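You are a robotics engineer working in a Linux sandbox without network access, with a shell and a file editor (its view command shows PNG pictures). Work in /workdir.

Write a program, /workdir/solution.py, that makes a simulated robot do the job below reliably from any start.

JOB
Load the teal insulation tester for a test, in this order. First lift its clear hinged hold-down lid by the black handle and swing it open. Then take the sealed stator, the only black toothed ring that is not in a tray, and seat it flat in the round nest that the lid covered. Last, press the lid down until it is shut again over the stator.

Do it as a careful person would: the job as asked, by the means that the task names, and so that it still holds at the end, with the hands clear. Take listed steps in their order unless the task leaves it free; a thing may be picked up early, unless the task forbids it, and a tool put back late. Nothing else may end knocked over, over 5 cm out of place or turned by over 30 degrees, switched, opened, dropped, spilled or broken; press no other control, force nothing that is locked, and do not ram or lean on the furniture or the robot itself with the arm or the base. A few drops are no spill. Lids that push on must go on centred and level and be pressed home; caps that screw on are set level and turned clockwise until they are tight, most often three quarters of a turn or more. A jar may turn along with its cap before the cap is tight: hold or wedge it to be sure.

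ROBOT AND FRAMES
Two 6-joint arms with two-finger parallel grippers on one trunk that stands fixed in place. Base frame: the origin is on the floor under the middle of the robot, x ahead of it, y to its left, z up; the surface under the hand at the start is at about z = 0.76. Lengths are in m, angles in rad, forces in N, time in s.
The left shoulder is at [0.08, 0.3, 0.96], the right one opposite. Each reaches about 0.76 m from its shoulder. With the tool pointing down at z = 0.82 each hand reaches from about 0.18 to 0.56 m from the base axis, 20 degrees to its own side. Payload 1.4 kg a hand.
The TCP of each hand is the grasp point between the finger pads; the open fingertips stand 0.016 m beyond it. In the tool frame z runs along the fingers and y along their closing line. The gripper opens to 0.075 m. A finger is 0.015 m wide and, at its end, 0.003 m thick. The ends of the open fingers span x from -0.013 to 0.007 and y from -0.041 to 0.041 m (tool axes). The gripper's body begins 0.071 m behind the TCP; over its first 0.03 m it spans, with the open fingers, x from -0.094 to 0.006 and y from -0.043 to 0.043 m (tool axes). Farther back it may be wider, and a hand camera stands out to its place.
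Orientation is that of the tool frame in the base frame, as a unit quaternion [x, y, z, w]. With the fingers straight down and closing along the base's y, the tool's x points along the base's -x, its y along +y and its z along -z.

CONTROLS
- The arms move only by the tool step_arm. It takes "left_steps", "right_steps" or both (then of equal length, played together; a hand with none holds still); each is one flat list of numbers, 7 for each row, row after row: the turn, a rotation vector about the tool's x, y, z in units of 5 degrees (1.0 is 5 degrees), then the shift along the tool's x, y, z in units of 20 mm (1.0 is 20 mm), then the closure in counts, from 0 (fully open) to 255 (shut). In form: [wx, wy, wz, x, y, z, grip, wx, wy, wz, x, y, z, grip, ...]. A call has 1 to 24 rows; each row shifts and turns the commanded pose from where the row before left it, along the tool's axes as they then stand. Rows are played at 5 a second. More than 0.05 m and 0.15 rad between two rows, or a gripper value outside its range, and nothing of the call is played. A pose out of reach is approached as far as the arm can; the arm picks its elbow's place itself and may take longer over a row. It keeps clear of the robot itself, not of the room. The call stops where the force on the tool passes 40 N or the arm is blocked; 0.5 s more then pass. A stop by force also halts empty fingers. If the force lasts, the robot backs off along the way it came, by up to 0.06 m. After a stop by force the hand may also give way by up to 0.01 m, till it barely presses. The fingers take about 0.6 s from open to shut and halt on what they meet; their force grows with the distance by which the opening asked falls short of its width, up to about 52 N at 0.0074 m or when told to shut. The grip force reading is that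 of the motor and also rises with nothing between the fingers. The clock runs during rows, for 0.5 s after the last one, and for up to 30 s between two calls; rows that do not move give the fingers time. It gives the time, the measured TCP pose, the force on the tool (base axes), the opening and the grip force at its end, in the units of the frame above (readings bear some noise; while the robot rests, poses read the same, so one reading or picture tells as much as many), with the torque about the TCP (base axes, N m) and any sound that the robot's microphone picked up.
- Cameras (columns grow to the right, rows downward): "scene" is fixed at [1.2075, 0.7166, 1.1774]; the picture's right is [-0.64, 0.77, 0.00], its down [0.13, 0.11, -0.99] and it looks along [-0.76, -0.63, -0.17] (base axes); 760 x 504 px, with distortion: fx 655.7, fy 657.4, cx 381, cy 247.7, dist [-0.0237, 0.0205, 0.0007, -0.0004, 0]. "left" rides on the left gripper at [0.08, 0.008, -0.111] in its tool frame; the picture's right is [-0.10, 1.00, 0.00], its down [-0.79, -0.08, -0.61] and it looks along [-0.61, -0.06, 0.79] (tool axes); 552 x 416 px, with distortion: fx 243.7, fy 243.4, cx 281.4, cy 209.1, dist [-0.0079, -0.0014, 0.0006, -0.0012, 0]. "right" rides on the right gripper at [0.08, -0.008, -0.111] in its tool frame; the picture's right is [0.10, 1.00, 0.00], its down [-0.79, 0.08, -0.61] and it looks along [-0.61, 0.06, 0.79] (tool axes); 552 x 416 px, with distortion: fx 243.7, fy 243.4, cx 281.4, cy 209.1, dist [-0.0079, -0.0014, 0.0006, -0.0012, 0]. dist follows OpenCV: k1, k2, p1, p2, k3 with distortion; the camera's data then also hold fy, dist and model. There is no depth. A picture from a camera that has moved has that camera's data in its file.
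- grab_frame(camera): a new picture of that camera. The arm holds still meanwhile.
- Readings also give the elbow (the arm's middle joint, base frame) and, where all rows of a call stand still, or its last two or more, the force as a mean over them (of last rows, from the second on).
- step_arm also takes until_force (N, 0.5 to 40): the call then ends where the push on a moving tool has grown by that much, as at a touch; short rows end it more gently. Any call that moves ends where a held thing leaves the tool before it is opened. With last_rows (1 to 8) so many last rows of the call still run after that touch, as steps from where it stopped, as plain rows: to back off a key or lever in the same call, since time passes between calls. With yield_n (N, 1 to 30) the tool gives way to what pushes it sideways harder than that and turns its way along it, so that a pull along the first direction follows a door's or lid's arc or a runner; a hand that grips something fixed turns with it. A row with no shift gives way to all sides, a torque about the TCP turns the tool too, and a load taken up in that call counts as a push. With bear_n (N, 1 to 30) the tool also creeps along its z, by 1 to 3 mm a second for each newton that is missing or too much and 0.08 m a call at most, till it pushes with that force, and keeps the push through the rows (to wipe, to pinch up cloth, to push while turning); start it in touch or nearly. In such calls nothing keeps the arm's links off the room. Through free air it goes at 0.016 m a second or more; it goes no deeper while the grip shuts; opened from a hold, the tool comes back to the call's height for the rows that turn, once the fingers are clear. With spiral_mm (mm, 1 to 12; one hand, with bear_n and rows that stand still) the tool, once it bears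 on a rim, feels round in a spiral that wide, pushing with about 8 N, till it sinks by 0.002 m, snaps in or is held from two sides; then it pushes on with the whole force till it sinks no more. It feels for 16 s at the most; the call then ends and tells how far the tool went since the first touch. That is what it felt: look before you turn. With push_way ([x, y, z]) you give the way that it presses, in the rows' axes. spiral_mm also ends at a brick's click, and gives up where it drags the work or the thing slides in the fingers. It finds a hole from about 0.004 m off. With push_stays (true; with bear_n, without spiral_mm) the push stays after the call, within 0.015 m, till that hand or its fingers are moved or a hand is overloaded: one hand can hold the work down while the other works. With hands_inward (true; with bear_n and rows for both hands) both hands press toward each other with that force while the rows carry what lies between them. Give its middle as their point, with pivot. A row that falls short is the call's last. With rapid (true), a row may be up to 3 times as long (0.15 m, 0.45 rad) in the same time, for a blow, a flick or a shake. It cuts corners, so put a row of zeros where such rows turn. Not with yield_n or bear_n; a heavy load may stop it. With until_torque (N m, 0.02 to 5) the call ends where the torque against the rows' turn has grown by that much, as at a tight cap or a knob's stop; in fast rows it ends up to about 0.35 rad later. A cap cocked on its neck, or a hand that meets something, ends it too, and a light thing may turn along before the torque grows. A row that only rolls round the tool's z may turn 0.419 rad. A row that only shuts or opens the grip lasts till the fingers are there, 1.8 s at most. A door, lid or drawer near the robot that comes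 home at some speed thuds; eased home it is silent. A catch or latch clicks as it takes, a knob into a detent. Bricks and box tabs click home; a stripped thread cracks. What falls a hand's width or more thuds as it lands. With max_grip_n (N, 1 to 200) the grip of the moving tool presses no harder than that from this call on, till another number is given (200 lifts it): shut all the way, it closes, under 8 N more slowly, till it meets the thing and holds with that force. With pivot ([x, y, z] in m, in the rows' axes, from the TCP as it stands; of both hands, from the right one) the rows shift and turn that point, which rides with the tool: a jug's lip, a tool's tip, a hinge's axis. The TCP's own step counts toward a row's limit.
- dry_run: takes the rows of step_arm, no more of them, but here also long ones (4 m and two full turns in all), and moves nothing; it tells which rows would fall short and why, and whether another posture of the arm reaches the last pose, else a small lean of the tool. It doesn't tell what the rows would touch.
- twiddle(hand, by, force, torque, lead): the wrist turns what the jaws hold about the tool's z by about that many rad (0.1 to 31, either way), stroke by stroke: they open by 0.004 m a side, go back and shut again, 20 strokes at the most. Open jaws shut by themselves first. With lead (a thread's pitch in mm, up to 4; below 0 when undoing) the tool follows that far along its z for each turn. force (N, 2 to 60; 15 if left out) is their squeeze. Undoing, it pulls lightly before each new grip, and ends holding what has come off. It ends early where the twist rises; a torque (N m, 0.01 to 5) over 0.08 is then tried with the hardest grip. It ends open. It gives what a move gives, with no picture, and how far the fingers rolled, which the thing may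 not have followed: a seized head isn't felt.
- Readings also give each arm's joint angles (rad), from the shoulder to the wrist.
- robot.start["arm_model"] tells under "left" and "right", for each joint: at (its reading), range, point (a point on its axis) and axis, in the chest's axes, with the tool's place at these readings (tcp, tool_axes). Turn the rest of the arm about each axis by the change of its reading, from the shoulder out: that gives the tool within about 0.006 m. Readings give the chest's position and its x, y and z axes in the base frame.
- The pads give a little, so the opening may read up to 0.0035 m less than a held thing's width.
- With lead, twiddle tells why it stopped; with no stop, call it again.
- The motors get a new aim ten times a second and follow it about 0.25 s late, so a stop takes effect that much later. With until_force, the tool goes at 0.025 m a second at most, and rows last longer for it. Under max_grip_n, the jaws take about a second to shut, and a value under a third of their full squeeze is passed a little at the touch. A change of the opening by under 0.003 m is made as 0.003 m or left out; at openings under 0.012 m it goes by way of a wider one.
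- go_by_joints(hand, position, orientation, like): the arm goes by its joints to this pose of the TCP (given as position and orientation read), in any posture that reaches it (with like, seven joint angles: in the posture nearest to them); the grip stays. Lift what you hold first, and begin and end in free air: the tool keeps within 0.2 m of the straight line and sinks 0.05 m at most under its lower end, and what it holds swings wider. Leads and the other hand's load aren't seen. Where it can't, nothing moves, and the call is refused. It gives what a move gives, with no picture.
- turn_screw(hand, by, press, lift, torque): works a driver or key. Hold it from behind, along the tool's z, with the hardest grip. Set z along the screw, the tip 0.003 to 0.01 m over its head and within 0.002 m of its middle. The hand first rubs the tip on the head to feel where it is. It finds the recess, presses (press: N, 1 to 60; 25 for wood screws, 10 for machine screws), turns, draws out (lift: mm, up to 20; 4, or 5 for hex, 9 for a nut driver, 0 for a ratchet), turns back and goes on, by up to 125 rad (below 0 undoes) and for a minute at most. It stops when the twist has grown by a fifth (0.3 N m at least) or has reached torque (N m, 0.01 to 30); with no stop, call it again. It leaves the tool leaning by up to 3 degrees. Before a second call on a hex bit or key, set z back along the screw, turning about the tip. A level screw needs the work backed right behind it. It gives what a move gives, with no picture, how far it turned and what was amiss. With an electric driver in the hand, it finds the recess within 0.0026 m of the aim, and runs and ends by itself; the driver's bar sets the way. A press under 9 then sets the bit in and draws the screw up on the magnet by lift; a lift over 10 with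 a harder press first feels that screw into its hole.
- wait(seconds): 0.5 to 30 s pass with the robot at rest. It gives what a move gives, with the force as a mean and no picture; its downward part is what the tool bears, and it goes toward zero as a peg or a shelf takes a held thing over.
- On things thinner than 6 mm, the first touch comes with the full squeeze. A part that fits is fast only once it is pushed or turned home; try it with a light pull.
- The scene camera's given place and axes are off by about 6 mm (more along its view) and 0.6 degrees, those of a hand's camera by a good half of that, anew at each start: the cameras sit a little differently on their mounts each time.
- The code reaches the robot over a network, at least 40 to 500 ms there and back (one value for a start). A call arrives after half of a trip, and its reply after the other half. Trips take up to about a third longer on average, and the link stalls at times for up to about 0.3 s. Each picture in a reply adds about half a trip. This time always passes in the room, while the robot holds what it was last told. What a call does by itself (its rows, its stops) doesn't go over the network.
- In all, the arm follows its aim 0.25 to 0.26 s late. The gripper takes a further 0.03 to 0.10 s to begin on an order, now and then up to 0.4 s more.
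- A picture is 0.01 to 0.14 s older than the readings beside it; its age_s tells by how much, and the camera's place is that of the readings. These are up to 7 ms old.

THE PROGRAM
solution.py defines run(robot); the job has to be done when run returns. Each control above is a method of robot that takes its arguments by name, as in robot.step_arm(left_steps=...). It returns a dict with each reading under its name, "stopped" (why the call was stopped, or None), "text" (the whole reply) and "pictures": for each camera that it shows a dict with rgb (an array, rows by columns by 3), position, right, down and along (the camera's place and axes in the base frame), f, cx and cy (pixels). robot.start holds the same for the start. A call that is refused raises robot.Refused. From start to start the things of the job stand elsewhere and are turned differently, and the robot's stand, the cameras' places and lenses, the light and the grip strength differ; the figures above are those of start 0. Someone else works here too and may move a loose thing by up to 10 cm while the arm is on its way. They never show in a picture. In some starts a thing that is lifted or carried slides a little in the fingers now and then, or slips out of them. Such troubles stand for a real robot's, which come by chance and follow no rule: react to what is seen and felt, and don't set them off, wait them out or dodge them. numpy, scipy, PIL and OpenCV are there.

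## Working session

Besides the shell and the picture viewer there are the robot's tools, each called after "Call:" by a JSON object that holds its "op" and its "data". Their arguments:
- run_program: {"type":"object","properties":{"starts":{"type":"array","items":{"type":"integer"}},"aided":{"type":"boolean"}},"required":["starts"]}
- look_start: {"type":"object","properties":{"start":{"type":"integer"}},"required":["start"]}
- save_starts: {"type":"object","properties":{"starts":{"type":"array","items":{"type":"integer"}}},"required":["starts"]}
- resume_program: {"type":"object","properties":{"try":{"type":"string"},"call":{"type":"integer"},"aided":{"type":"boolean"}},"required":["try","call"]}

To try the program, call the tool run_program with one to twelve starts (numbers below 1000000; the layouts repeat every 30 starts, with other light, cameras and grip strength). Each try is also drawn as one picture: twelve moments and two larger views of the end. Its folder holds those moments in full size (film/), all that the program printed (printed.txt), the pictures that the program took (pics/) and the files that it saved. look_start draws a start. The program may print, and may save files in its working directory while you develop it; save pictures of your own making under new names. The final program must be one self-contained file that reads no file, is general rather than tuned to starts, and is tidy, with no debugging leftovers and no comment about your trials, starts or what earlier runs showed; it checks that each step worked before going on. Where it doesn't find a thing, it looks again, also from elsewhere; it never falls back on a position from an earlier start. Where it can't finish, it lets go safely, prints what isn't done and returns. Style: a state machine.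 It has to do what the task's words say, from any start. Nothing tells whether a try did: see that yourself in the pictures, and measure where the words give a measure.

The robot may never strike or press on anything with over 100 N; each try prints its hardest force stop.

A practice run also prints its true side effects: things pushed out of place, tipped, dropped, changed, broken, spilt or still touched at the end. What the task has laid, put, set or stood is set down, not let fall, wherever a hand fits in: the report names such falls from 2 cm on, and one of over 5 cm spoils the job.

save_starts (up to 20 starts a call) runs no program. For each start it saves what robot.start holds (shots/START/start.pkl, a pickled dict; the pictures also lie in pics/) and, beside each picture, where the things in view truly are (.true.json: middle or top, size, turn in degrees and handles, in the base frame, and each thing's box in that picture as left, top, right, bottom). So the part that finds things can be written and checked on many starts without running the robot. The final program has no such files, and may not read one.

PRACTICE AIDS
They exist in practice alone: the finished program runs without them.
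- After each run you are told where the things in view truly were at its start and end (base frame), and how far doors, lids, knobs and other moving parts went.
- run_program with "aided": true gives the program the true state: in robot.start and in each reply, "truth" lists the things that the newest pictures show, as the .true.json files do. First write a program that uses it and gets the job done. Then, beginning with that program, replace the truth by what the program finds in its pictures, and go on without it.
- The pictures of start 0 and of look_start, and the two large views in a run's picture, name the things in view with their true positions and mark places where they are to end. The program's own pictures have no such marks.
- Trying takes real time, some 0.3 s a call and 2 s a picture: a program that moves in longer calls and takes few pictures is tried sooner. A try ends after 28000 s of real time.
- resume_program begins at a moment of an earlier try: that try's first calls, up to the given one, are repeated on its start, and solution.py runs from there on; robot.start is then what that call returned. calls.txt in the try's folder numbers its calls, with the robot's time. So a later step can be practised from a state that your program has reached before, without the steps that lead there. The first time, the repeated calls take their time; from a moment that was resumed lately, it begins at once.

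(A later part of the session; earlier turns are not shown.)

View /workdir/pics/z_lid.png

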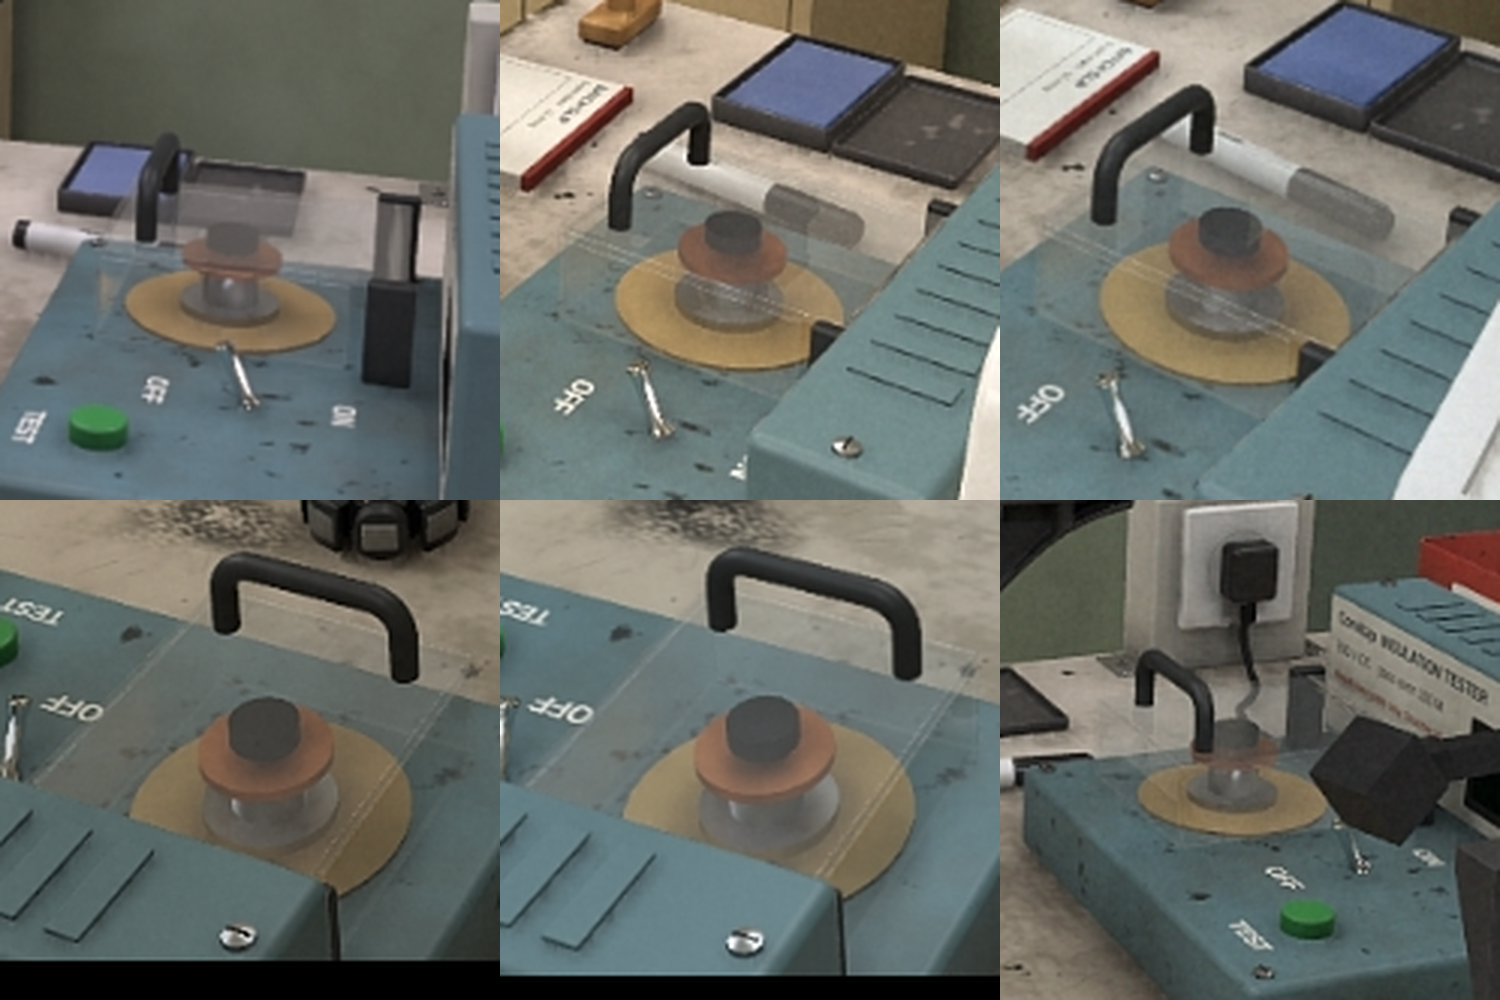

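View /workdir/pics/z_st.png

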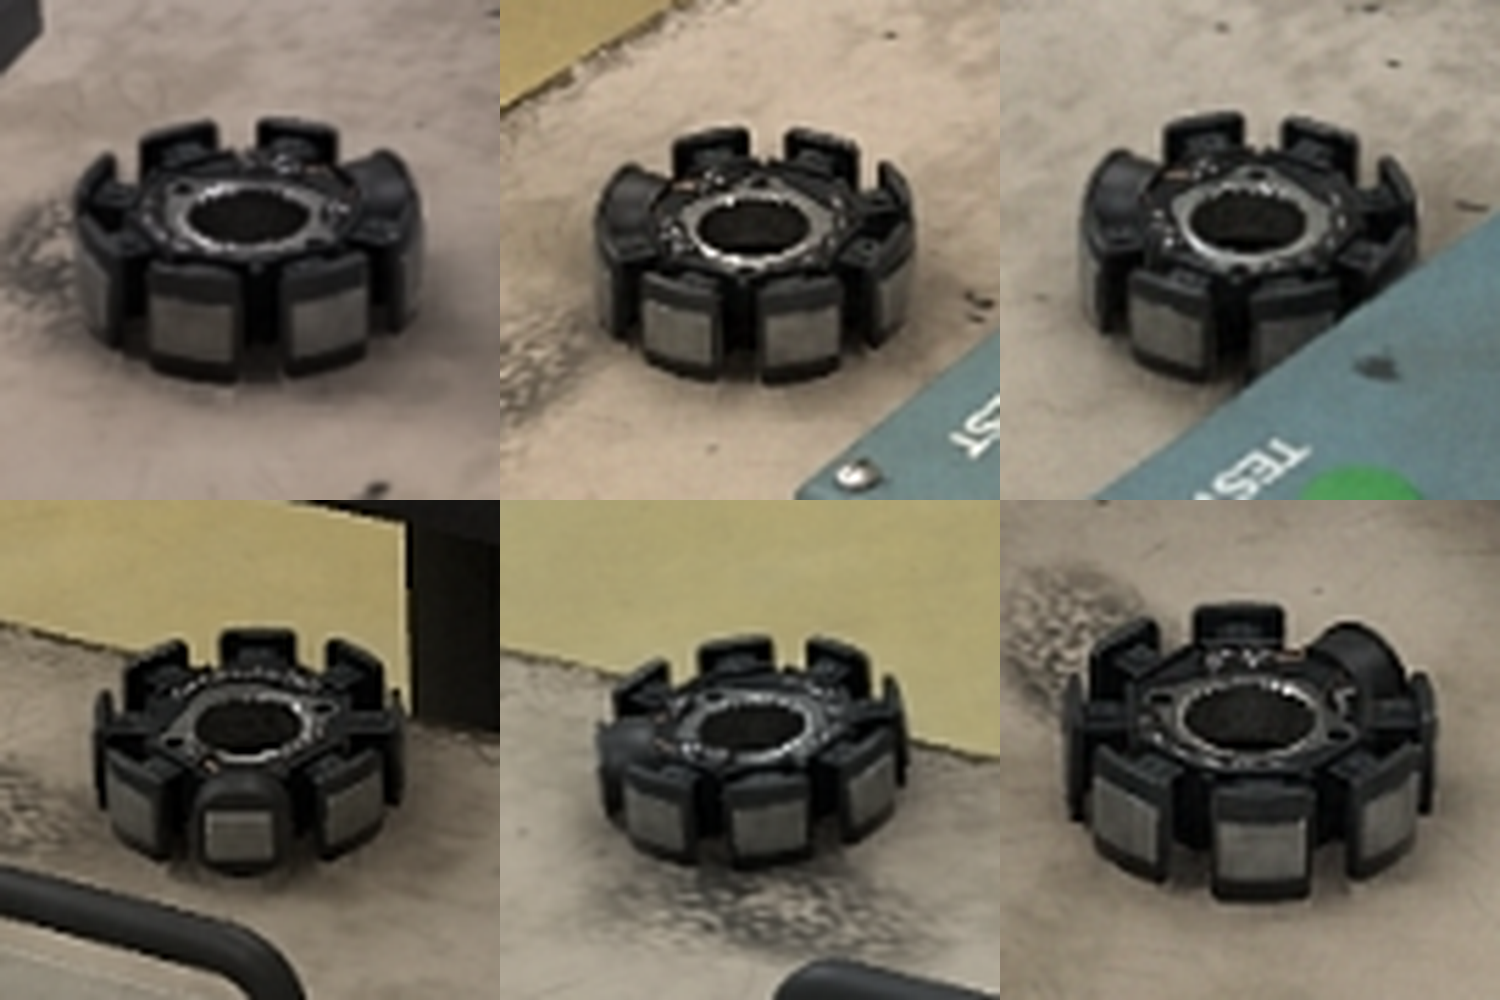

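```bash
mkdir -p /workdir/dev && cd /workdir/dev && cat > kin.py <<'EOF'
import numpy as np, pickle
from scipy.spatial.transform import Rotation as Rot
from scipy.optimize import least_squares
S=pickle.load(open('/workdir/shots/0/start.pkl','rb'))
def fk(hand,q,model=None,pts=False):
    m=(model or S['arm_model'])[hand]
    R=np.eye(3); t=np.zeros(3); P=[]
    for i in range(7):
        a=np.array(m['axis'][i],float); p=np.array(m['point'][i],float)
        P.append(R@p+t+[0,0,0.96])
        if not a.any(): continue
        Ri=Rot.from_rotvec(a/np.linalg.norm(a)*(q[i]-m['at'][i])).as_matrix()
        t=t+R@(p-Ri@p); R=R@Ri
    pos=R@np.array(m['tcp'])+t+[0,0,0.96]
    Rt=R@np.array(m['tool_axes']).T
    return (pos,Rt,P) if pts else (pos,Rt)
def ik(hand,pos,R,q0=None):
    m=S['arm_model'][hand]
    idx=[0,1,3,4,5,6]
    lo=np.array([m['range'][i][0] for i in idx]);hi=np.array([m['range'][i][1] for i in idx])
    q0=np.array(m['at'] if q0 is None else q0)
    def f(x):
        q=np.zeros(7);q[idx]=x
        p,Rt=fk(hand,q)
        return np.r_[p-pos,0.2*Rot.from_matrix(R.T@Rt).as_rotvec()]
    r=least_squares(f,np.clip(q0[idx],lo+1e-3,hi-1e-3),bounds=(lo,hi))
    q=np.zeros(7);q[idx]=r.x
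    return q,np.linalg.norm(r.fun)
DOWN=np.diag([-1.,1,-1])
def ori(az,tilt,roll):
    """tool leaning outward by tilt towards azimuth az, rolled about its z (degrees)"""
    return Rot.from_euler('z',az,degrees=True).as_matrix()@Rot.from_euler('y',-tilt,degrees=True).as_matrix()@DOWN@Rot.from_euler('z',roll,degrees=True).as_matrix()
if __name__=='__main__':
    np.set_printoptions(precision=3,suppress=True,linewidth=150)
    for hand,sy in (('left',.3),('right',-.3)):
      for nx,ny in [(.495,.115),(.495,.015),(.545,.065),(.595,.115),(.595,.065),(.595,.015)]:
        out=[]
        for dx,z in [(-0.028,0.835),(0,0.87),(-0.035,0.882),(0.113,0.954)]:
          az=np.degrees(np.arctan2(ny-sy,nx+dx-.06))
          for tilt in range(0,91,2):
            q,e=ik(hand,np.array([nx+dx,ny,z]),ori(az,tilt,0))
            if e<1e-4: break
          out.append((tilt,round(q[3],2)))
        print(hand,nx,ny,round(az),out)
EOF
python3 kin.py
```

```text
left 0.495 0.115 -19 [(0, np.float64(0.94)), (2, np.float64(0.52)), (0, np.float64(0.85)), (34, np.float64(0.57))]
left 0.495 0.015 -27 [(6, np.float64(0.56)), (14, np.float64(0.59)), (8, np.float64(0.57)), (42, np.float64(0.52))]
left 0.545 0.065 -21 [(10, np.float64(0.56)), (18, np.float64(0.56)), (12, np.float64(0.58)), (48, np.float64(0.57))]
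left 0.595 0.115 -16 [(16, np.float64(0.56)), (24, np.float64(0.54)), (16, np.float64(0.24)), (54, np.float64(0.4))]
left 0.595 0.065 -20 [(20, np.float64(0.52)), (28, np.float64(0.53)), (22, np.float64(0.56)), (58, np.float64(0.43))]
left 0.595 0.015 -24 [(26, np.float64(0.6)), (32, np.float64(0.39)), (26, np.float64(0.41)), (64, np.float64(0.54))]
right 0.495 0.115 37 [(24, np.float64(0.29)), (32, np.float64(0.55)), (26, np.float64(0.37)), (58, np.float64(0.5))]
right 0.495 0.015 30 [(10, np.float64(0.54)), (16, np.float64(0.24)), (12, np.float64(0.55)), (44, np.float64(0.3))]
right 0.545 0.065 31 [(26, np.float64(0.52)), (32, np.float64(0.35)), (28, np.float64(0.56)), (62, np.float64(0.55))]
right 0.595 0.115 33 [(42, np.float64(0.44)), (50, np.float64(0.53)), (44, np.float64(0.55)), (86, np.float64(0.34))]
right 0.595 0.065 29 [(34, np.float64(0.24)), (42, np.float64(0.46)), (36, np.float64(0.45)), (74, np.float64(0.37))]
right 0.595 0.015 26 [(28, np.float64(0.41)), (36, np.float64(0.5)), (30, np.float64(0.5)), (66, np.float64(0.31))]
```

```bash
cd /workdir/dev && cat > lib0.py <<'EOF'
import numpy as np, pickle, json
from scipy.spatial.transform import Rotation as Rot
np.set_printoptions(precision=4,suppress=True,linewidth=170)
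DOWN=np.diag([-1.,1,-1])
def ori(az,tilt,roll):
    return Rot.from_euler('z',az,degrees=True).as_matrix()@Rot.from_euler('y',-tilt,degrees=True).as_matrix()@DOWN@Rot.from_euler('z',roll,degrees=True).as_matrix()
LOG=[]
def save():
    pickle.dump(LOG,open('log.pkl','wb'))
class Arm:
    def __init__(s,robot,hand):
        s.r=robot; s.h=hand; s.last=robot.start; s.grip=0
        s.p,s.R=s.read()
    def read(s):
        return np.array(s.last[s.h+'_position']),Rot.from_quat(s.last[s.h+'_orientation']).as_matrix()
    def rows(s,way,step=0.03,turn=0.12):
        rows=[];p,R=s.p,s.R
        for (p1,R1) in way:
            p1=np.array(p1,float)
            w=Rot.from_matrix(R.T@R1).as_rotvec()
            n=max(1,int(np.ceil(max(np.linalg.norm(p1-p)/step,np.linalg.norm(w)/turn))))
            d=(p1-p)/n
            for i in range(n):
                rows.append(list(np.degrees(w/n)/5)+list(R.T@d/0.02)+[s.grip])
                R=R@Rot.from_rotvec(w/n).as_matrix()
            p=p1
        return rows,p,R
    def play(s,rows,tag='',**kw):
        for i in range(0,len(rows),24):
            s.last=s.r.step_arm(**{s.h+'_steps':[float(x) for r in rows[i:i+24] for x in r]},**kw)
            if s.last['stopped']: break
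        return s.last
    def show(s,tag):
        p,R=s.read();L=s.last
        print(tag,s.h,'t',L['clock'],'pos',p,'err',(p-s.p)*1000,'rot',np.degrees(Rot.from_matrix(R@s.R.T).as_rotvec()).round(1),'F',L[s.h+'_contact_force'],'w',L[s.h+'_gripper_width'],'gf',L[s.h+'_grasp_force'],'q',L[s.h+'_joint angles'],'STOP',L['stopped'], L.get('sound',''))
    def path(s,way,tag='',step=0.03,turn=0.12,**kw):
        rows,s.p,s.R=s.rows(way,step,turn)
        s.play(rows,**kw); s.show(tag)
        if s.last['stopped']: s.p,s.R=s.read()
        return s.last
    def go(s,p,R=None,tag='',**kw):
        return s.path([(p,s.R if R is None else R)],tag,**kw)
    def close(s,g,tag='grip',**kw):
        s.grip=g; s.play([[0]*6+[g]]*2,**kw); s.show(tag)
    def pic(s,tag,cam=None):
        r=s.r.grab_frame(camera=cam or s.h)
        LOG.append(dict(tag=tag,cam=cam or s.h,pic=r['pictures'][cam or s.h],truth=r.get('truth'),state={k:v for k,v in s.last.items() if k not in('pictures',)}))
        return r
def truth(robot):
    T=robot.start['truth']
    if isinstance(T,dict): T=T.get('things',T)
    return {t['name']:t for t in T}
EOF
cat > e1.py <<'EOF'
def run(robot):
    print(type(robot.start['truth']), str(robot.start['truth'])[:300])
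    T=truth(robot)
    piv=np.array(T['tester lid']['pivot']); nest=piv+[-0.072,0,-0.038]; st=np.array(T['sealed stator']['centre'])
    L=Arm(robot,'left'); R=Arm(robot,'right')
    L.go([0.40,0.3,0.98],ori(0,0,0),'up')
    print(L.last['text']); print(L.last.keys())
    L.go(L.p,tag='zero'); L.go(L.p,tag='zero')
    L.go([0.40,0.10,0.98],ori(-20,0,0),'a'); r=L.pic('a'); print(r['text'], r.keys())
    L.go([0.44,0.08,0.93],ori(0,0,0),'b'); L.pic('b')
    L.go([0.46,0.08,0.95],ori(0,-15,0),'c'); L.pic('c')
    L.go([0.50,0.14,0.93],ori(-20,20,60),'d'); L.pic('d');L.pic('d','scene')
    L.go([0.50,0.14,0.93],ori(-20,20,-60),'e'); L.pic('e');L.pic('e','scene')
    L.go([0.40,0.3,0.98],ori(0,0,0),'back')
    R.go([0.36,-0.3,0.95],ori(0,0,0),'up')
    R.go(st+[0,-0.05,0.15],ori(30,0,0),'a');R.pic('ra')
    R.go(st+[0,0,0.08],ori(30,0,0),'b');R.pic('rb')
    R.go(st+[0,0,0.04],ori(30,0,0),'c');R.pic('rc');R.pic('rc','scene')
    R.go(st+[0.0,0,0.06],ori(30,-20,0),'d');R.pic('rd')
    R.close(255);R.pic('re')
    save()
EOF
cat lib0.py e1.py > ../solution.py
```

```text
(no output)
```

Call:
{"op": "run_program", "data": {"starts": [6], "aided": true}}

```text
start 6: the program ran to its end; ended at 36 s after 28 calls; force stops 0; side effects: none; picture: runs/004_start6/film.png
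truly, at the start (base frame, m): tester lid middle [0.542, 0.115, 0.847], turned to -0.0 degrees (shut 0.0, open 95.0); sealed stator middle [0.363, 0.035, 0.773], turned -169.0 degrees; tester nest top [0.545, 0.115, 0.812], turned -90.0 degrees; marker pen middle [0.47, 0.285, 0.769], turned -8.0 degrees; pad of batch slips middle [0.325, 0.29, 0.764], turned -86.0 degrees; rag middle [0.33, -0.372, 0.769], its own corners [[0.25, -0.361, 0.761], [0.256, -0.447, 0.77], [0.418, -0.363, 0.766], [0.397, -0.309, 0.76]], 58% lying open; ink pad middle [0.485, 0.415, 0.768], turned -90.0 degrees; grooved block middle [0.31, -0.408, 0.765], turned -63.0 degrees; drip pan middle [0.527, -0.34, 0.768], turned -88.0 degrees; rubber stamp middle [0.31, 0.44, 0.799], turned -86.0 degrees; contact pad middle [0.545, 0.115, 0.837], slid to -0.0 (shut 0.0, open 0.003); sealant tube middle [0.378, -0.535, 0.77], turned 122.0 degrees; test button middle [0.51, -0.03, 0.814], slid to -0.0 (shut 0.0, open 0.004); insulation tester cord middle [0.683, 0.32, 0.769]; insulation tester middle [0.58, 0.06, 0.827], turned -90.0 degrees; tester power switch middle [0.558, 0.02, 0.822], turned to -0.0 degrees (shut 0.0, open 50.0)
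truly, at the end (base frame, m): tester lid middle [0.542, 0.115, 0.847], turned to -0.0 degrees (shut 0.0, open 95.0); sealed stator middle [0.363, 0.035, 0.773], turned -169.0 degrees; tester nest top [0.545, 0.115, 0.812], turned -90.0 degrees; test button middle [0.51, -0.03, 0.814], slid to -0.0 (shut 0.0, open 0.004); pad of batch slips middle [0.325, 0.29, 0.764], turned -86.0 degrees; marker pen middle [0.47, 0.285, 0.769], turned -8.0 degrees; tester power switch middle [0.558, 0.02, 0.822], turned to -0.0 degrees (shut 0.0, open 50.0); contact pad middle [0.545, 0.115, 0.837], slid to -0.0 (shut 0.0, open 0.003); rubber stamp middle [0.31, 0.44, 0.799], turned -86.0 degrees; ink pad middle [0.485, 0.415, 0.768], turned -90.0 degrees; insulation tester middle [0.58, 0.06, 0.827], turned -90.0 degrees; insulation tester cord middle [0.683, 0.32, 0.769]; insulation tester plug middle [0.71, 0.433, 0.835], turned 0.0 degrees
truly, parts that move: tester lid turns from 0 (shut) to 95 (open) degrees: -0 at the start, -0 to -0 on the way, -0 at the end; contact pad slides from 0 (shut) to 3 (open) mm: -0 at the start, -0 to -0 on the way, -0 at the end; test button slides from 0 (shut) to 4 (open) mm: -0 at the start, -0 to -0 on the way, -0 at the end; tester power switch turns from 0 (shut) to 50 (open) degrees: -0 at the start, -0 to -0 on the way, -0 at the end; solvent spray trigger turns from 0 (shut) to 20 (open) degrees: -0 at the start, -0 to -0 on the way, -0 at the end
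435, 0.0, 1.299, 1.407, 1.571, -0.002] STOP None 
zero left t 3.7 pos [0.3992 0.2996 0.9788] err [-0.8 -0.4 -1.2] rot [-0.  -0.1 -0.2] F [-2.3, -0.3, -1.3] w 0.0749 gf 0.0 q [0.002, 0.435, 0.0, 1.299, 1.407, 1.571, -0.002] STOP None 
a left t 6.0 pos [0.4234 0.0954 0.9764] err [23.4 -4.6 -3.6] rot [-3.7 -6.5  0.8] F [-6.6, 3.3, -5.3] w 0.0749 gf 0.1 q [0.496, 0.661, 0.0, 0.942, 1.408, 1.569, 0.161] STOP None 
taken dict_keys(['stopped', 'text', 'taken', 'truth', 'pictures'])
b left t 8.1 pos [0.4611 0.0793 0.9287] err [21.1 -0.7 -1.3] rot [-3.2 -6.   0.2] F [-12.2, 5.8, -5.5] w 0.0749 gf 0.0 q [0.459, 0.853, 0.0, 0.806, 1.365, 1.569, 0.464] STOP None 
c left t 9.7 pos [0.4786 0.0717 0.9279] err [ 18.6  -8.3 -22.1] rot [ -4.4 -23.6   1. ] F [-13.0, 6.8, -7.2] w 0.0749 gf 0.0 q [0.457, 0.897, 0.0, 0.726, 1.346, 1.567, 0.464] STOP None 
d left t 13.8 pos [0.4815 0.1506 0.9163] err [-18.5  10.6 -13.7] rot [  0.4 -13.7   1.2] F [5.8, -3.3, 0.9] w 0.0749 gf 0.1 q [0.478, 0.321, 0.0, 1.827, 0.435, 1.73, -0.956] STOP None 
e left t 19.4 pos [0.4836 0.1496 0.9159] err [-16.4   9.6 -14.1] rot [  0.6 -13.6   0.6] F [8.4, -2.4, 0.0] w 0.0749 gf 0.1 q [0.278, 0.305, 0.0, 1.824, 0.44, 1.618, 0.956] STOP None 
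back left t 22.8 pos [0.3753 0.3073 0.9392] err [-24.7   7.3 -40.8] rot [ -0.6 -14.1   0.8] F [2.6, -0.1, 0.0] w 0.0749 gf 0.0 q [-0.028, 0.113, 0.0, 1.854, 0.927, 1.557, -0.012] STOP None 
up right t 24.3 pos [ 0.3591 -0.2996  0.945 ] err [-0.9  0.4 -5. ] rot [-0.2  0.8  0.3] F [-3.0, 0.4, -3.6] w 0.0749 gf 0.1 q [0.003, 0.291, 0.0, 1.632, 1.232, 1.574, -0.002] STOP None 
a right t 27.2 pos [ 0.3635 -0.0152  0.9273] err [ 0.5 -0.2  4.3] rot [ 0.3 -0.2  0.1] F [3.1, 3.7, 0.6] w 0.0749 gf 0.1 q [0.731, 0.782, 0.0, 0.946, 1.407, 1.569, 0.208] STOP None 
b right t 29.2 pos [0.3619 0.033  0.8584] err [-1.1 -2.   5.4] rot [0.1 0.  0. ] F [-8.0, -7.7, -1.4] w 0.0749 gf 0.0 q [0.806, 0.983, 0.0, 0.86, 1.299, 1.569, 0.283] STOP None 
c right t 31.0 pos [0.3642 0.0366 0.8214] err [1.2 1.6 8.4] rot [ 0.9 -0.6  0. ] F [-0.2, -1.5, 2.0] w 0.0749 gf 0.2 q [0.808, 1.002, 0.0, 0.969, 1.154, 1.569, 0.284] STOP None 
d right t 33.4 pos [0.3593 0.0339 0.8227] err [ -3.7  -1.1 -10.3] rot [  5.2 -10.2   0.1] F [0.5, 1.3, 0.0] w 0.0749 gf 0.0 q [0.801, 1.288, 0.0, 0.443, 1.557, 1.539, 0.274] STOP None 
grip right t 35.7 pos [0.362  0.0359 0.8213] err [ -1.    0.9 -11.7] rot [  6.1 -10.8   0.1] F [0.5, 1.2, 0.0] w 0.0 gf 37.4 q [0.799, 1.274, 0.0, 0.471, 1.524, 1.536, 0.272] STOP None
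```

```bash
cd /workdir/runs/004_start6; ls . pics; head -c 3500 printed.txt; cat calls.txt | cut -c1-200 | head -30
```

```text
.:
calls.txt
film
film.png
log.pkl
pics
printed.txt
solution.py

pics:
000_left.json
000_left.png
000_right.json
000_right.png
000_scene.json
000_scene.png
006_left.json
006_left.png
008_left.json
008_left.png
010_left.json
010_left.png
013_left.json
013_left.png
014_scene.json
014_scene.png
016_left.json
016_left.png
018_scene.json
018_scene.png
023_right.json
023_right.png
025_right.json
025_right.png
027_right.json
027_right.png
028_scene.json
028_scene.png
030_right.json
030_right.png
032_right.json
032_right.png
<class 'list'> [{'name': 'tester lid', 'centre': [0.542, 0.115, 0.847], 'handles': [[0.51, 0.115, 0.882]], 'moves': 'turns', 'axis': [0.0, 1.0, 0.0], 'pivot': [0.617, 0.115, 0.85], 'now': -0.0, 'shut_open': [0.0, 95.0]}, {'name': 'sealed stator', 'centre': [0.363, 0.035, 0.773], 'size': [0.08, 0.08, 0.026], 'yaw':
up left t 1.5 pos [0.3986 0.2997 0.9772] err [-1.4 -0.3 -2.8] rot [-0.1  0.1 -0.2] F [-9.1, -0.3, -4.0] w 0.0749 gf 0.0 q [0.0, 0.436, 0.0, 1.302, 1.405, 1.569, -0.003] STOP None 
clock: 1.5
left_position: [0.3986, 0.2997, 0.9772]
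left_orientation: [0.002, 1.0, -0.001, -0.001]
left_contact_force: [-9.1, -0.3, -4.0]
left_wrist_torque: [0.02, -0.04, 0.09]
left_gripper_width: 0.0749
left_grasp_force: 0.0
left_joint angles: [0.0, 0.436, 0.0, 1.302, 1.405, 1.569, -0.003]
left_elbow: [0.1911, 0.3001, 1.199]
right_position: [0.3945, -0.2997, 0.8849]
right_orientation: [-0.004, 1.0, -0.003, -0.005]
right_contact_force: [0.6, -0.2, 0.2]
right_wrist_torque: [-0.02, -0.03, -0.01]
right_gripper_width: 0.0749
right_grasp_force: 0.0
right_joint angles: [0.003, 0.466, 0.0, 1.63, 1.056, 1.576, -0.005]
right_elbow: [0.1989, -0.299, 1.1959]
left joints allow a turn about the tool's z of: [2.094, -2.094]
chest position: [-0.0002, 0.0, 0.9601]
chest axes: [[1.0, 0.0, 0.0], [0.0, 1.0, 0.0], [0.0, 0.0, 1.0]]
dict_keys(['stopped', 'text', 'clock', 'left_position', 'left_orientation', 'left_contact_force', 'left_wrist_torque', 'left_gripper_width', 'left_grasp_force', 'left_joint angles', 'left_elbow', 'right_position', 'right_orientation', 'right_contact_force', 'right_wrist_torque', 'right_gripper_width', 'right_grasp_force', 'right_joint angles', 'right_elbow', "left joints allow a turn about the tool's z of", 'chest position', 'chest axes', 'truth', 'pictures'])
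zero left t 2.6 pos [0.3991 0.2996 0.9788] err [-0.9 -0.4 -1.2] rot [-0.  -0.1 -0.2] F [-0.8, -0.7, -0.4] w 0.0749 gf 0.0 q [0.002, 0.435, 0.0, 1.299, 1.407, 1.571, -0.002] STOP None 
zero left t 3.7 pos [0.3992 0.2996 0.9788] err [-0.8 -0.4 -1.2] rot [-0.  -0.1 -0.2] F [-2.3, -0.3, -1.3] w 0.0749 gf 0.0 q [0.002, 0.435, 0.0, 1.299, 1.407, 1.571, -0.002] STOP None 
a left t 6.0 pos [0.4234 0.0954 0.9764] err [23.4 -4.6 -3.6] rot [-3.7 -6.5  0.8] F [-6.6, 3.3, -5.3] w 0.0749 gf 0.1 q [0.496, 0.661, 0.0, 0.942, 1.408, 1.569, 0.161] STOP None 
taken dict_keys(['stopped', 'text', 'taken', 'truth', 'pictures'])
b left t 8.1 pos [0.4611 0.0793 0.9287] err [21.1 -0.7 -1.3] rot [-3.2 -6.   0.2] F [-12.2, 5.8, -5.5] w 0.0749 gf 0.0 q [0.459, 0.853, 0.0, 0.806, 1.365, 1.569, 0.464] STOP None 
c left t 9.7 pos [0.4786 0.0717 0.9279] err [ 18.6  -8.3 -22.1] rot [ -4.4 -23.6   1. ] F [-13.0, 6.8, -7.2] w 0.0749 gf 0.0 q [0.457, 0.897, 0.0, 0.726, 1.346, 1.567, 0.464] STOP None 
d left t 13.8 pos [0.4815 0.1506 0.9163] err [-18.5  10.6 -13.7] rot [  0.4 -13.7   1.2] F [5.8, -3.3, 0.9] w 0.0749 gf 0.1 q [0.478, 0.321, 0.0, 1.827, 0.435, 1.73, -0.956] STOP None 
e left t 19.4 pos [0.4836 0.1496 0.9159] err [-16.4   9.6 -14.1] rot [  0.6 -13.6   0.6] F [8.4, -2.4, 0.0] w 0.0749 gf 0.1 q [0.278, 0.305, 0.0, 1.824, 0.44, 1.618, 0.956] STOP None 
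back left t 22.8 pos [0.3753 0.3073 0.9392] err [-24.7   7.3 -40.8] rot [ -0.6 -14.1   0.8] F [2.6, -0.1, 0.0] w 0.0749 gf 0.0 q [-0.028, 0.113, 0.0, 1.854, 0.927, 1.557, -0.012] STOP None 
up right t 24.3 pos [ 0.3591 -0.2996  0.945 ] err [-0.9  0.4 -5. ] rot [-0.2  0.8  0.3] F [-3.0, 0.4, -3.6] w 0.0749 gf 0.1 q [0.003, 0.291, 0.0, 1.632, 1.232, 1.574, -0.002] STO1 1.5 s step_arm
2 2.6 s step_arm
3 3.7 s step_arm
4 6.0 s step_arm
5 6.4 s grab_frame
6 8.1 s step_arm
7 8.4 s grab_frame
8 9.7 s step_arm
9 10.1 s grab_frame
10 13.8 s step_arm
11 14.1 s grab_frame
12 14.7 s grab_frame
13 19.4 s step_arm
14 19.8 s grab_frame
15 20.3 s grab_frame
16 22.8 s step_arm
17 24.3 s step_arm
18 27.2 s step_arm
19 27.6 s grab_frame
20 29.2 s step_arm
21 29.6 s grab_frame
22 31.0 s step_arm
23 31.4 s grab_frame
24 32.0 s grab_frame
25 33.4 s step_arm
26 33.9 s grab_frame
27 35.7 s step_arm
28 36.1 s grab_frame
```

```bash
cd /workdir/dev && cat > mont.py <<'EOF'
import sys
from PIL import Image, ImageDraw
def mont(files,out,cols=3,scale=1.0,crop=None):
    ims=[Image.open(f).convert('RGB') for f in files]
    if crop: ims=[i.crop(crop) for i in ims]
    w=int(max(i.width for i in ims)*scale);h=int(max(i.height for i in ims)*scale)
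    W=Image.new('RGB',(w*cols,h*((len(ims)+cols-1)//cols)))
    for k,(i,f) in enumerate(zip(ims,files)):
        i=i.resize((int(i.width*scale),int(i.height*scale)),Image.LANCZOS)
        ImageDraw.Draw(i).text((3,3),'/'.join(f.split('/')[-3:]),fill=(255,255,0))
        W.paste(i,((k%cols)*w,(k//cols)*h))
    W.save(out)
if __name__=='__main__':
    mont(sys.argv[4:],sys.argv[1],int(sys.argv[2]),float(sys.argv[3]))
EOF
P=../runs/004_start6/pics; python3 mont.py ../pics/m.png 2 1.4 $P/006_left.png $P/010_left.png $P/013_left.png $P/016_left.png;  python3 mont.py ../pics/m2.png 2 1.4 $P/023_right.png $P/025_right.png $P/027_right.png $P/032_right.png
```

```text
(no output)
```

View /workdir/pics/m.png

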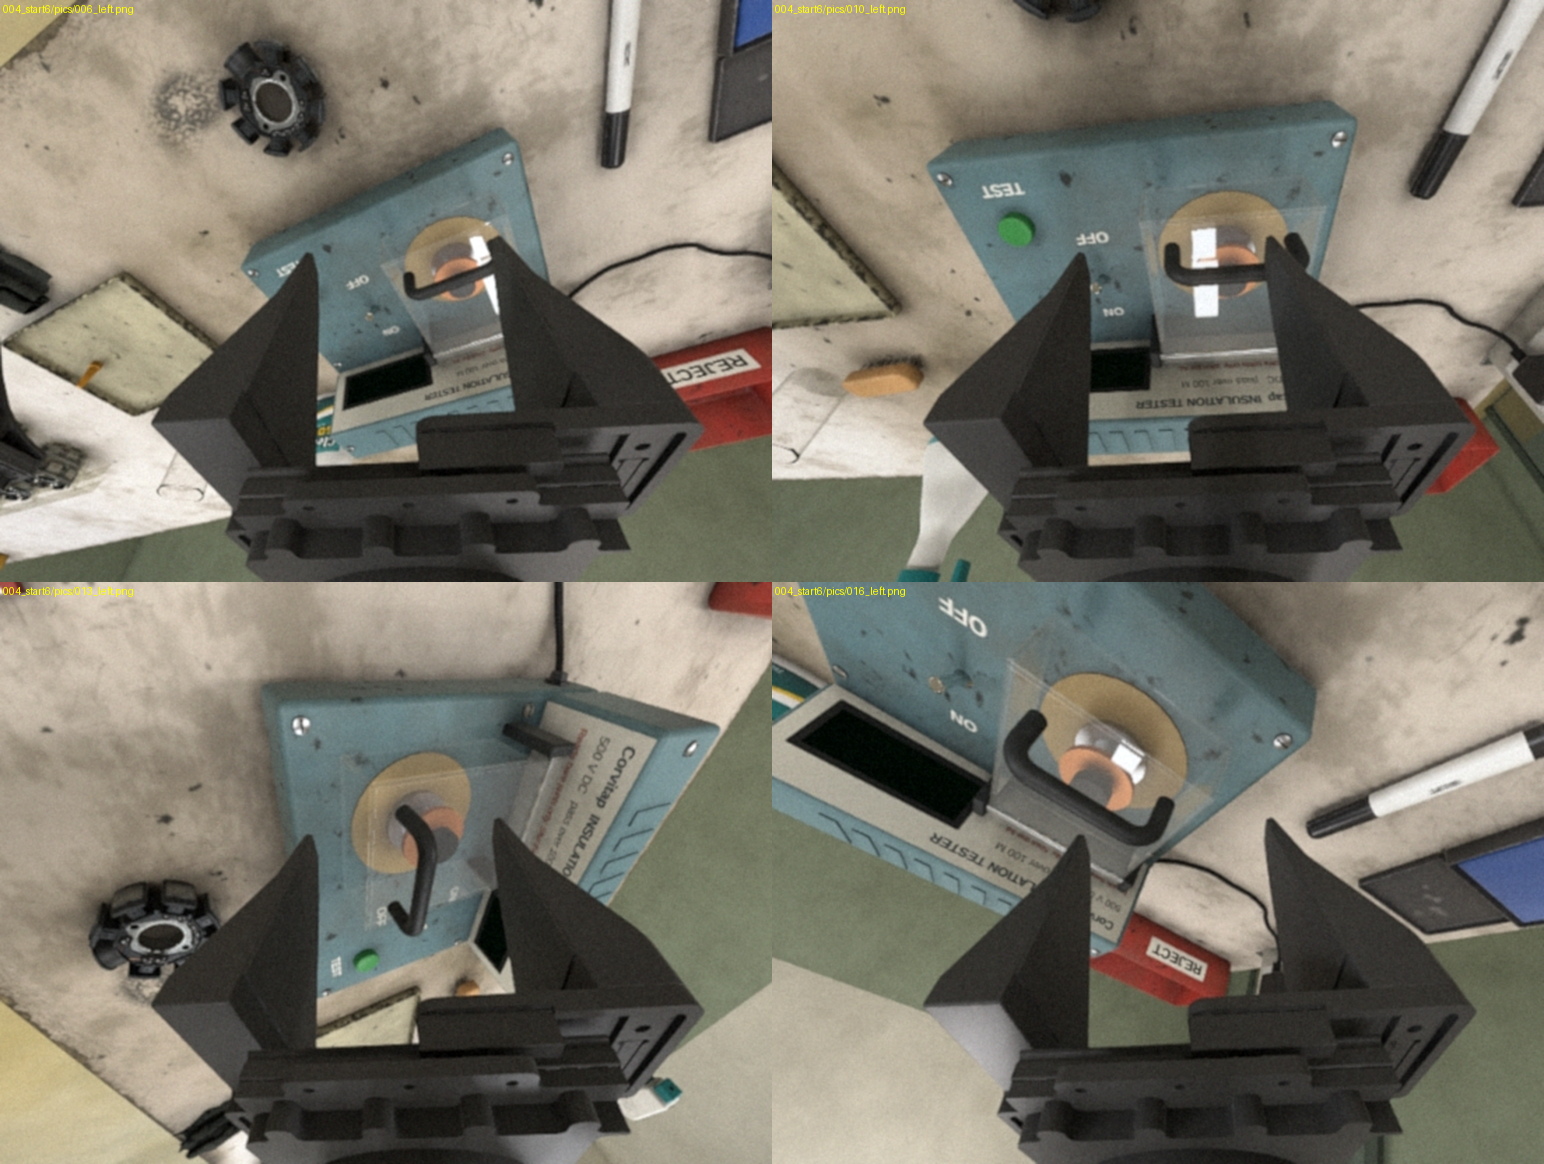

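View /workdir/pics/m2.png

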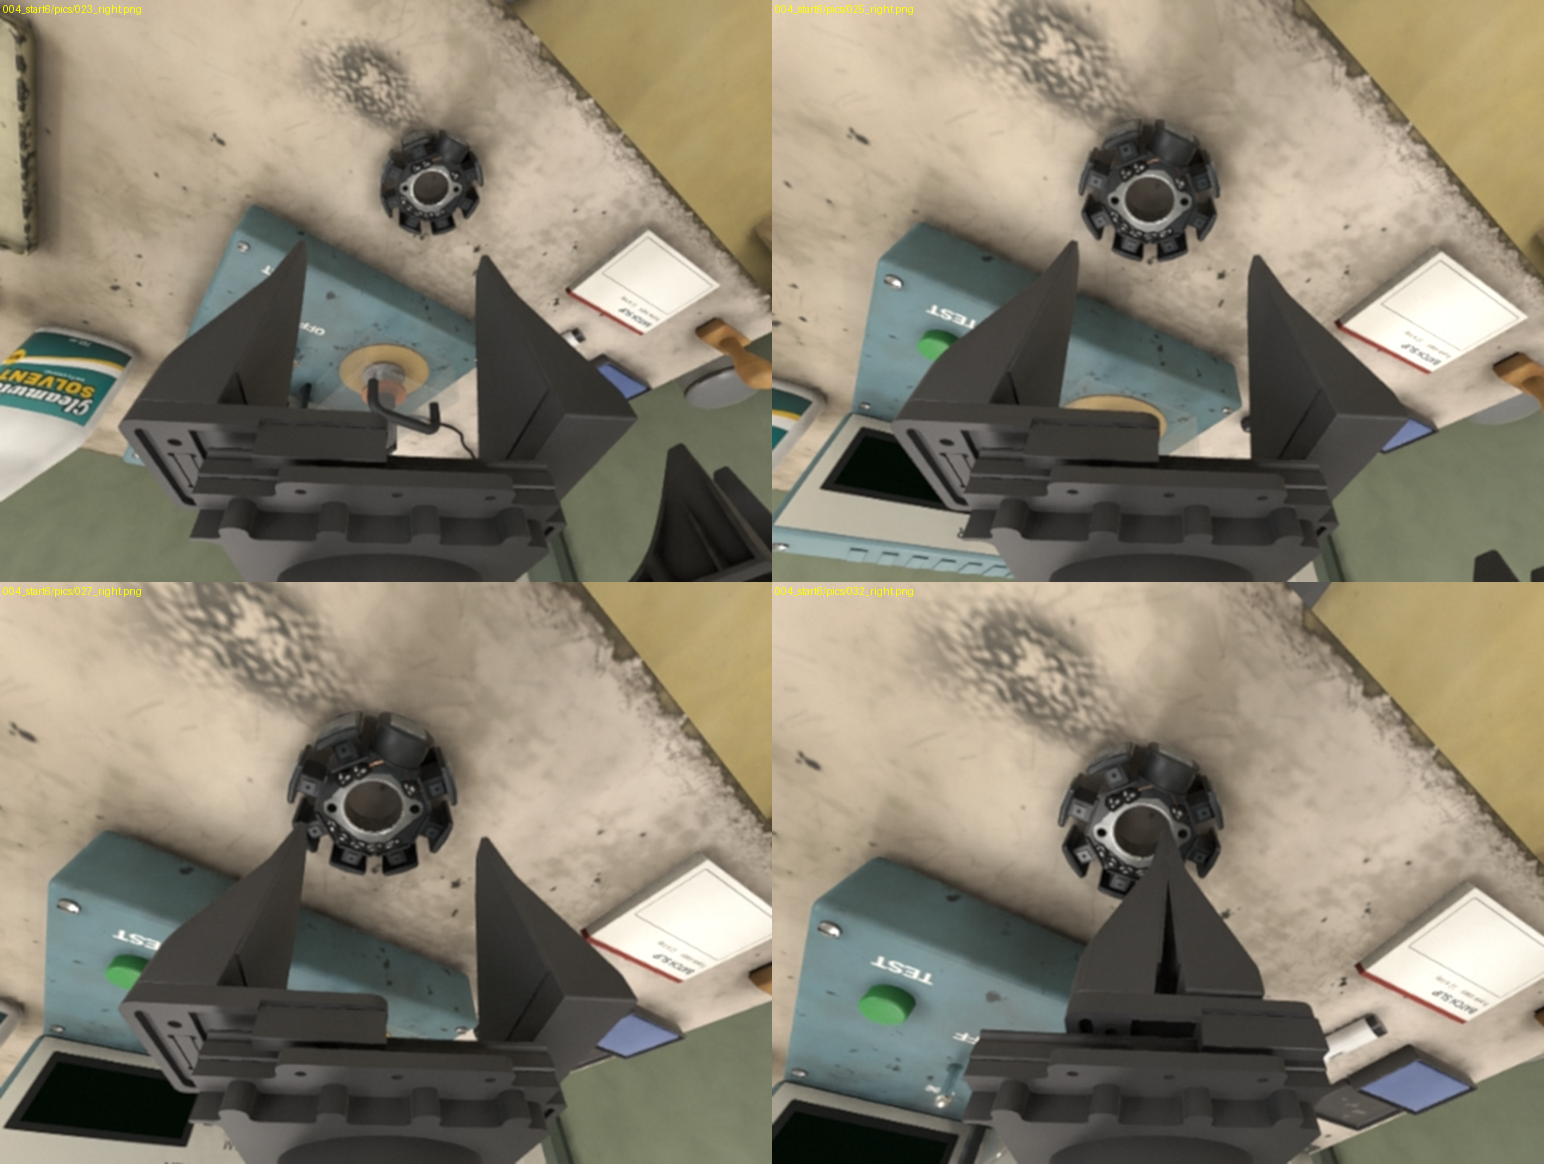

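```bash
cd /workdir/dev && cat > e2.py <<'EOF'
def tr(r,name):
    for t in r.get('truth') or []:
        if t['name']==name: return t
def run(robot):
    T=truth(robot)
    piv=np.array(T['tester lid']['pivot']); nest=piv+[-0.072,0,-0.038]; st=np.array(T['sealed stator']['centre'])
    L=Arm(robot,'left'); R=Arm(robot,'right')
    def H(phi): return piv+Rot.from_euler('y',phi,degrees=True).apply([-0.107,0,0.032])
    R.go([0.36,-0.3,0.95],ori(0,0,0),'up')
    R.go(nest+[-0.06,-0.22,0.12],ori(75,20,0),'watch');R.pic('w')
    L.go([0.40,0.3,0.96],ori(0,15,0),'up')
    O=ori(0,10,-90)
    L.grip=120
    L.go(H(0)-0.06*O[:,2],O,'pre');L.pic('pre');R.pic('pre')
    L.go(H(0)+0.003*O[:,2],O,'at',step=0.015);L.pic('at');R.pic('at')
    L.close(255,max_grip_n=15);L.pic('g');r=R.pic('g');print(tr(r,'tester lid'))
    for phi in (5,10,20,30,40,50):
        O=ori(0,10+max(0,phi-20)*0.4,-90)
        L.go(H(phi)+0.003*O[:,2],O,f'phi{phi}',step=0.008);print(L.last['text'].split('\n')[-1]);r=R.pic('o');print(tr(r,'tester lid')['now'])
    L.pic('o50')
    L.close(120);r=R.pic('rel');print(tr(r,'tester lid')['now'])
    L.go(L.p-0.06*O[:,2],O,'back');r=R.pic('rel');print(tr(r,'tester lid')['now']);L.pic('rel');L.pic('rel','scene')
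    robot.wait(seconds=5);r=R.pic('rel');print(tr(r,'tester lid')['now'])
    save()
EOF
cat lib0.py e2.py > ../solution.py
```

```text
(no output)
```

Call:
{"op": "run_program", "data": {"starts": [28], "aided": true}}

```text
start 28: the program ran to its end; ended at 34 s after 34 calls; force stops 0; side effects: none; picture: runs/005_start28/film.png
truly, at the start (base frame, m): tester lid middle [0.492, 0.115, 0.847], turned to -0.0 degrees (shut 0.0, open 95.0); sealed stator middle [0.298, -0.097, 0.773], turned 28.0 degrees; tester nest top [0.495, 0.115, 0.812], turned -90.0 degrees; marker pen middle [0.42, 0.285, 0.769], turned -8.0 degrees; drip pan middle [0.477, -0.34, 0.768], turned -88.0 degrees; nozzle cap middle [0.47, -0.4, 0.784], turned -90.0 degrees; ink pad middle [0.435, 0.415, 0.768], turned -90.0 degrees; pad of batch slips middle [0.275, 0.29, 0.764], turned -86.0 degrees; rag middle [0.28, -0.372, 0.769], its own corners [[0.2, -0.361, 0.761], [0.206, -0.447, 0.77], [0.368, -0.363, 0.766], [0.347, -0.309, 0.76]], 58% lying open; contact pad middle [0.495, 0.115, 0.837], slid to -0.0 (shut 0.0, open 0.003); insulation tester cord middle [0.633, 0.32, 0.769]; test button middle [0.46, -0.03, 0.814], slid to -0.0 (shut 0.0, open 0.004); parts brush middle [0.67, -0.3, 0.777], turned -82.0 degrees; insulation tester plug middle [0.66, 0.433, 0.835], turned 0.0 degrees; insulation tester middle [0.53, 0.06, 0.827], turned -90.0 degrees; tester power switch middle [0.508, 0.02, 0.822], turned to -0.0 degrees (shut 0.0, open 50.0)
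truly, at the end (base frame, m): tester lid middle [0.502, 0.115, 0.888], turned to 32.7 degrees (shut 0.0, open 95.0); sealed stator middle [0.298, -0.097, 0.773], turned 28.0 degrees; tester nest top [0.495, 0.115, 0.812], turned -90.0 degrees; contact pad middle [0.499, 0.115, 0.878], slid to -0.0 (shut 0.0, open 0.003); test button middle [0.46, -0.03, 0.814], slid to -0.0 (shut 0.0, open 0.004); tester power switch middle [0.508, 0.02, 0.822], turned to -0.0 degrees (shut 0.0, open 50.0); insulation tester middle [0.53, 0.06, 0.827], turned -90.0 degrees; solvent spray trigger middle [0.7, -0.129, 0.985], turned to -0.0 degrees (shut 0.0, open 20.0); solvent spray middle [0.705, -0.165, 0.895], turned -82.0 degrees; drip pan middle [0.477, -0.34, 0.768], turned -88.0 degrees; marker pen middle [0.42, 0.285, 0.769], turned -8.0 degrees; insulation tester cord middle [0.633, 0.32, 0.769]; parts brush middle [0.67, -0.3, 0.777], turned -82.0 degrees; pad of batch slips middle [0.275, 0.29, 0.764], turned -86.0 degrees; insulation tester plug middle [0.66, 0.433, 0.835], turned 0.0 degrees; ink pad middle [0.435, 0.415, 0.768], turned -90.0 degrees
truly, parts that move: tester lid turns from 0 (shut) to 95 (open) degrees: -0 at the start, -0 to 32.7 on the way, 32.7 at the end; contact pad slides from 0 (shut) to 3 (open) mm: -0 at the start, -0 to -0 on the way, -0 at the end; test button slides from 0 (shut) to 4 (open) mm: -0 at the start, -0 to -0 on the way, -0 at the end; tester power switch turns from 0 (shut) to 50 (open) degrees: -0 at the start, -0 to -0 on the way, -0 at the end; solvent spray trigger turns from 0 (shut) to 20 (open) degrees: -0 at the start, -0 to -0 on the way, -0 at the end
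 [-0.2 -0.6 -0. ] F [-0.2, -0.7, 0.9] w 0.04 gf 0.0 q [0.365, 0.487, 0.0, 1.614, 0.866, 1.634, 1.93] STOP None 
grip left t 15.2 pos [0.4619 0.1133 0.8817] err [ 1.3791 -1.7     2.6544] rot [-0.3 -0.1  1.5] F [-1.9, 0.1, 0.8] w 0.01 gf 24.3 q [0.367, 0.49, 0.0, 1.62, 0.866, 1.634, 1.96] STOP None 
{'name': 'tester lid', 'centre': [0.492, 0.115, 0.847], 'handles': [[0.46, 0.115, 0.882]], 'moves': 'turns', 'axis': [0.0, 1.0, 0.0], 'pivot': [0.567, 0.115, 0.85], 'now': -0.0, 'shut_open': [0.0, 95.0]}
phi5 left t 16.8 pos [0.4627 0.1145 0.8835] err [-1.0171 -0.5    -4.7495] rot [-0.1  0.3  1.9] F [-2.9, -1.3, -3.6] w 0.01 gf 23.8 q [0.363, 0.499, 0.0, 1.599, 0.89, 1.634, 1.962] STOP None 
chest axes: [[1.0, 0.0, -0.0001], [0.0, 1.0, 0.0], [0.0001, 0.0, 1.0]]
0.7
phi10 left t 18.1 pos [0.4637 0.1148 0.8872] err [-4.0033 -0.2    -9.9398] rot [0.2 1.2 1.9] F [-5.0, 1.1, -5.5] w 0.0096 gf 23.4 q [0.363, 0.51, 0.0, 1.564, 0.927, 1.634, 1.96] STOP None 
chest axes: [[1.0, 0.0, -0.0001], [0.0, 1.0, 0.0], [0.0001, 0.0, 1.0]]
2.5
phi20 left t 19.7 pos [0.4704 0.1152 0.9026] err [ -7.5185   0.2    -11.1119] rot [0.6 2.3 1.8] F [-7.8, 0.3, -4.9] w 0.01 gf 24.0 q [0.356, 0.538, 0.0, 1.454, 1.028, 1.632, 1.953] STOP None 
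chest axes: [[1.0, 0.0, -0.0001], [0.0, 1.0, 0.0], [0.0001, 0.0, 1.0]]
11.3
phi30 left t 21.3 pos [0.4729 0.1152 0.9066] err [-18.161    0.2    -21.7019] rot [0.6 5.6 1.6] F [1.6, -2.8, -4.1] w 0.01 gf 24.2 q [0.354, 0.536, 0.0, 1.443, 1.031, 1.635, 1.948] STOP None 
chest axes: [[1.0, 0.0, 0.0], [0.0, 1.0, 0.0], [0.0, 0.0, 1.0]]
13.2
phi40 left t 22.9 pos [0.4783 0.1155 0.914 ] err [-28.2295   0.5    -26.4385] rot [0.7 8.2 1.2] F [-6.2, -0.2, -4.7] w 0.01 gf 24.2 q [0.353, 0.531, 0.0, 1.424, 1.031, 1.646, 1.936] STOP None 
chest axes: [[1.0, 0.0, 0.0001], [0.0, 1.0, 0.0], [-0.0001, 0.0, 1.0]]
18.1
phi50 left t 24.4 pos [0.4878 0.1158 0.9246] err [-36.059    0.8    -25.1544] rot [0.6 9.7 1. ] F [-3.5, -2.8, -0.2] w 0.01 gf 24.0 q [0.349, 0.524, 0.0, 1.401, 1.021, 1.658, 1.925] STOP None 
chest axes: [[1.0, 0.0, 0.0002], [0.0, 1.0, 0.0], [-0.0002, 0.0, 1.0]]
25.4
grip left t 26.2 pos [0.5022 0.114  0.9301] err [-21.659   -1.     -19.6544] rot [ 0.8  5.7 -0.8] F [-3.0, 0.2, -2.0] w 0.04 gf 1.4 q [0.347, 0.518, 0.0, 1.401, 0.956, 1.676, 1.888] STOP None 
26.3
back left t 27.6 pos [0.5027 0.1148 0.9991] err [ 1.3174 -0.2    -6.2854] rot [-0.   0.4 -0.3] F [-3.8, 1.7, -3.4] w 0.0396 gf 0.1 q [0.353, 0.428, 0.0, 1.293, 1.065, 1.695, 1.897] STOP None 
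32.7
32.7
```

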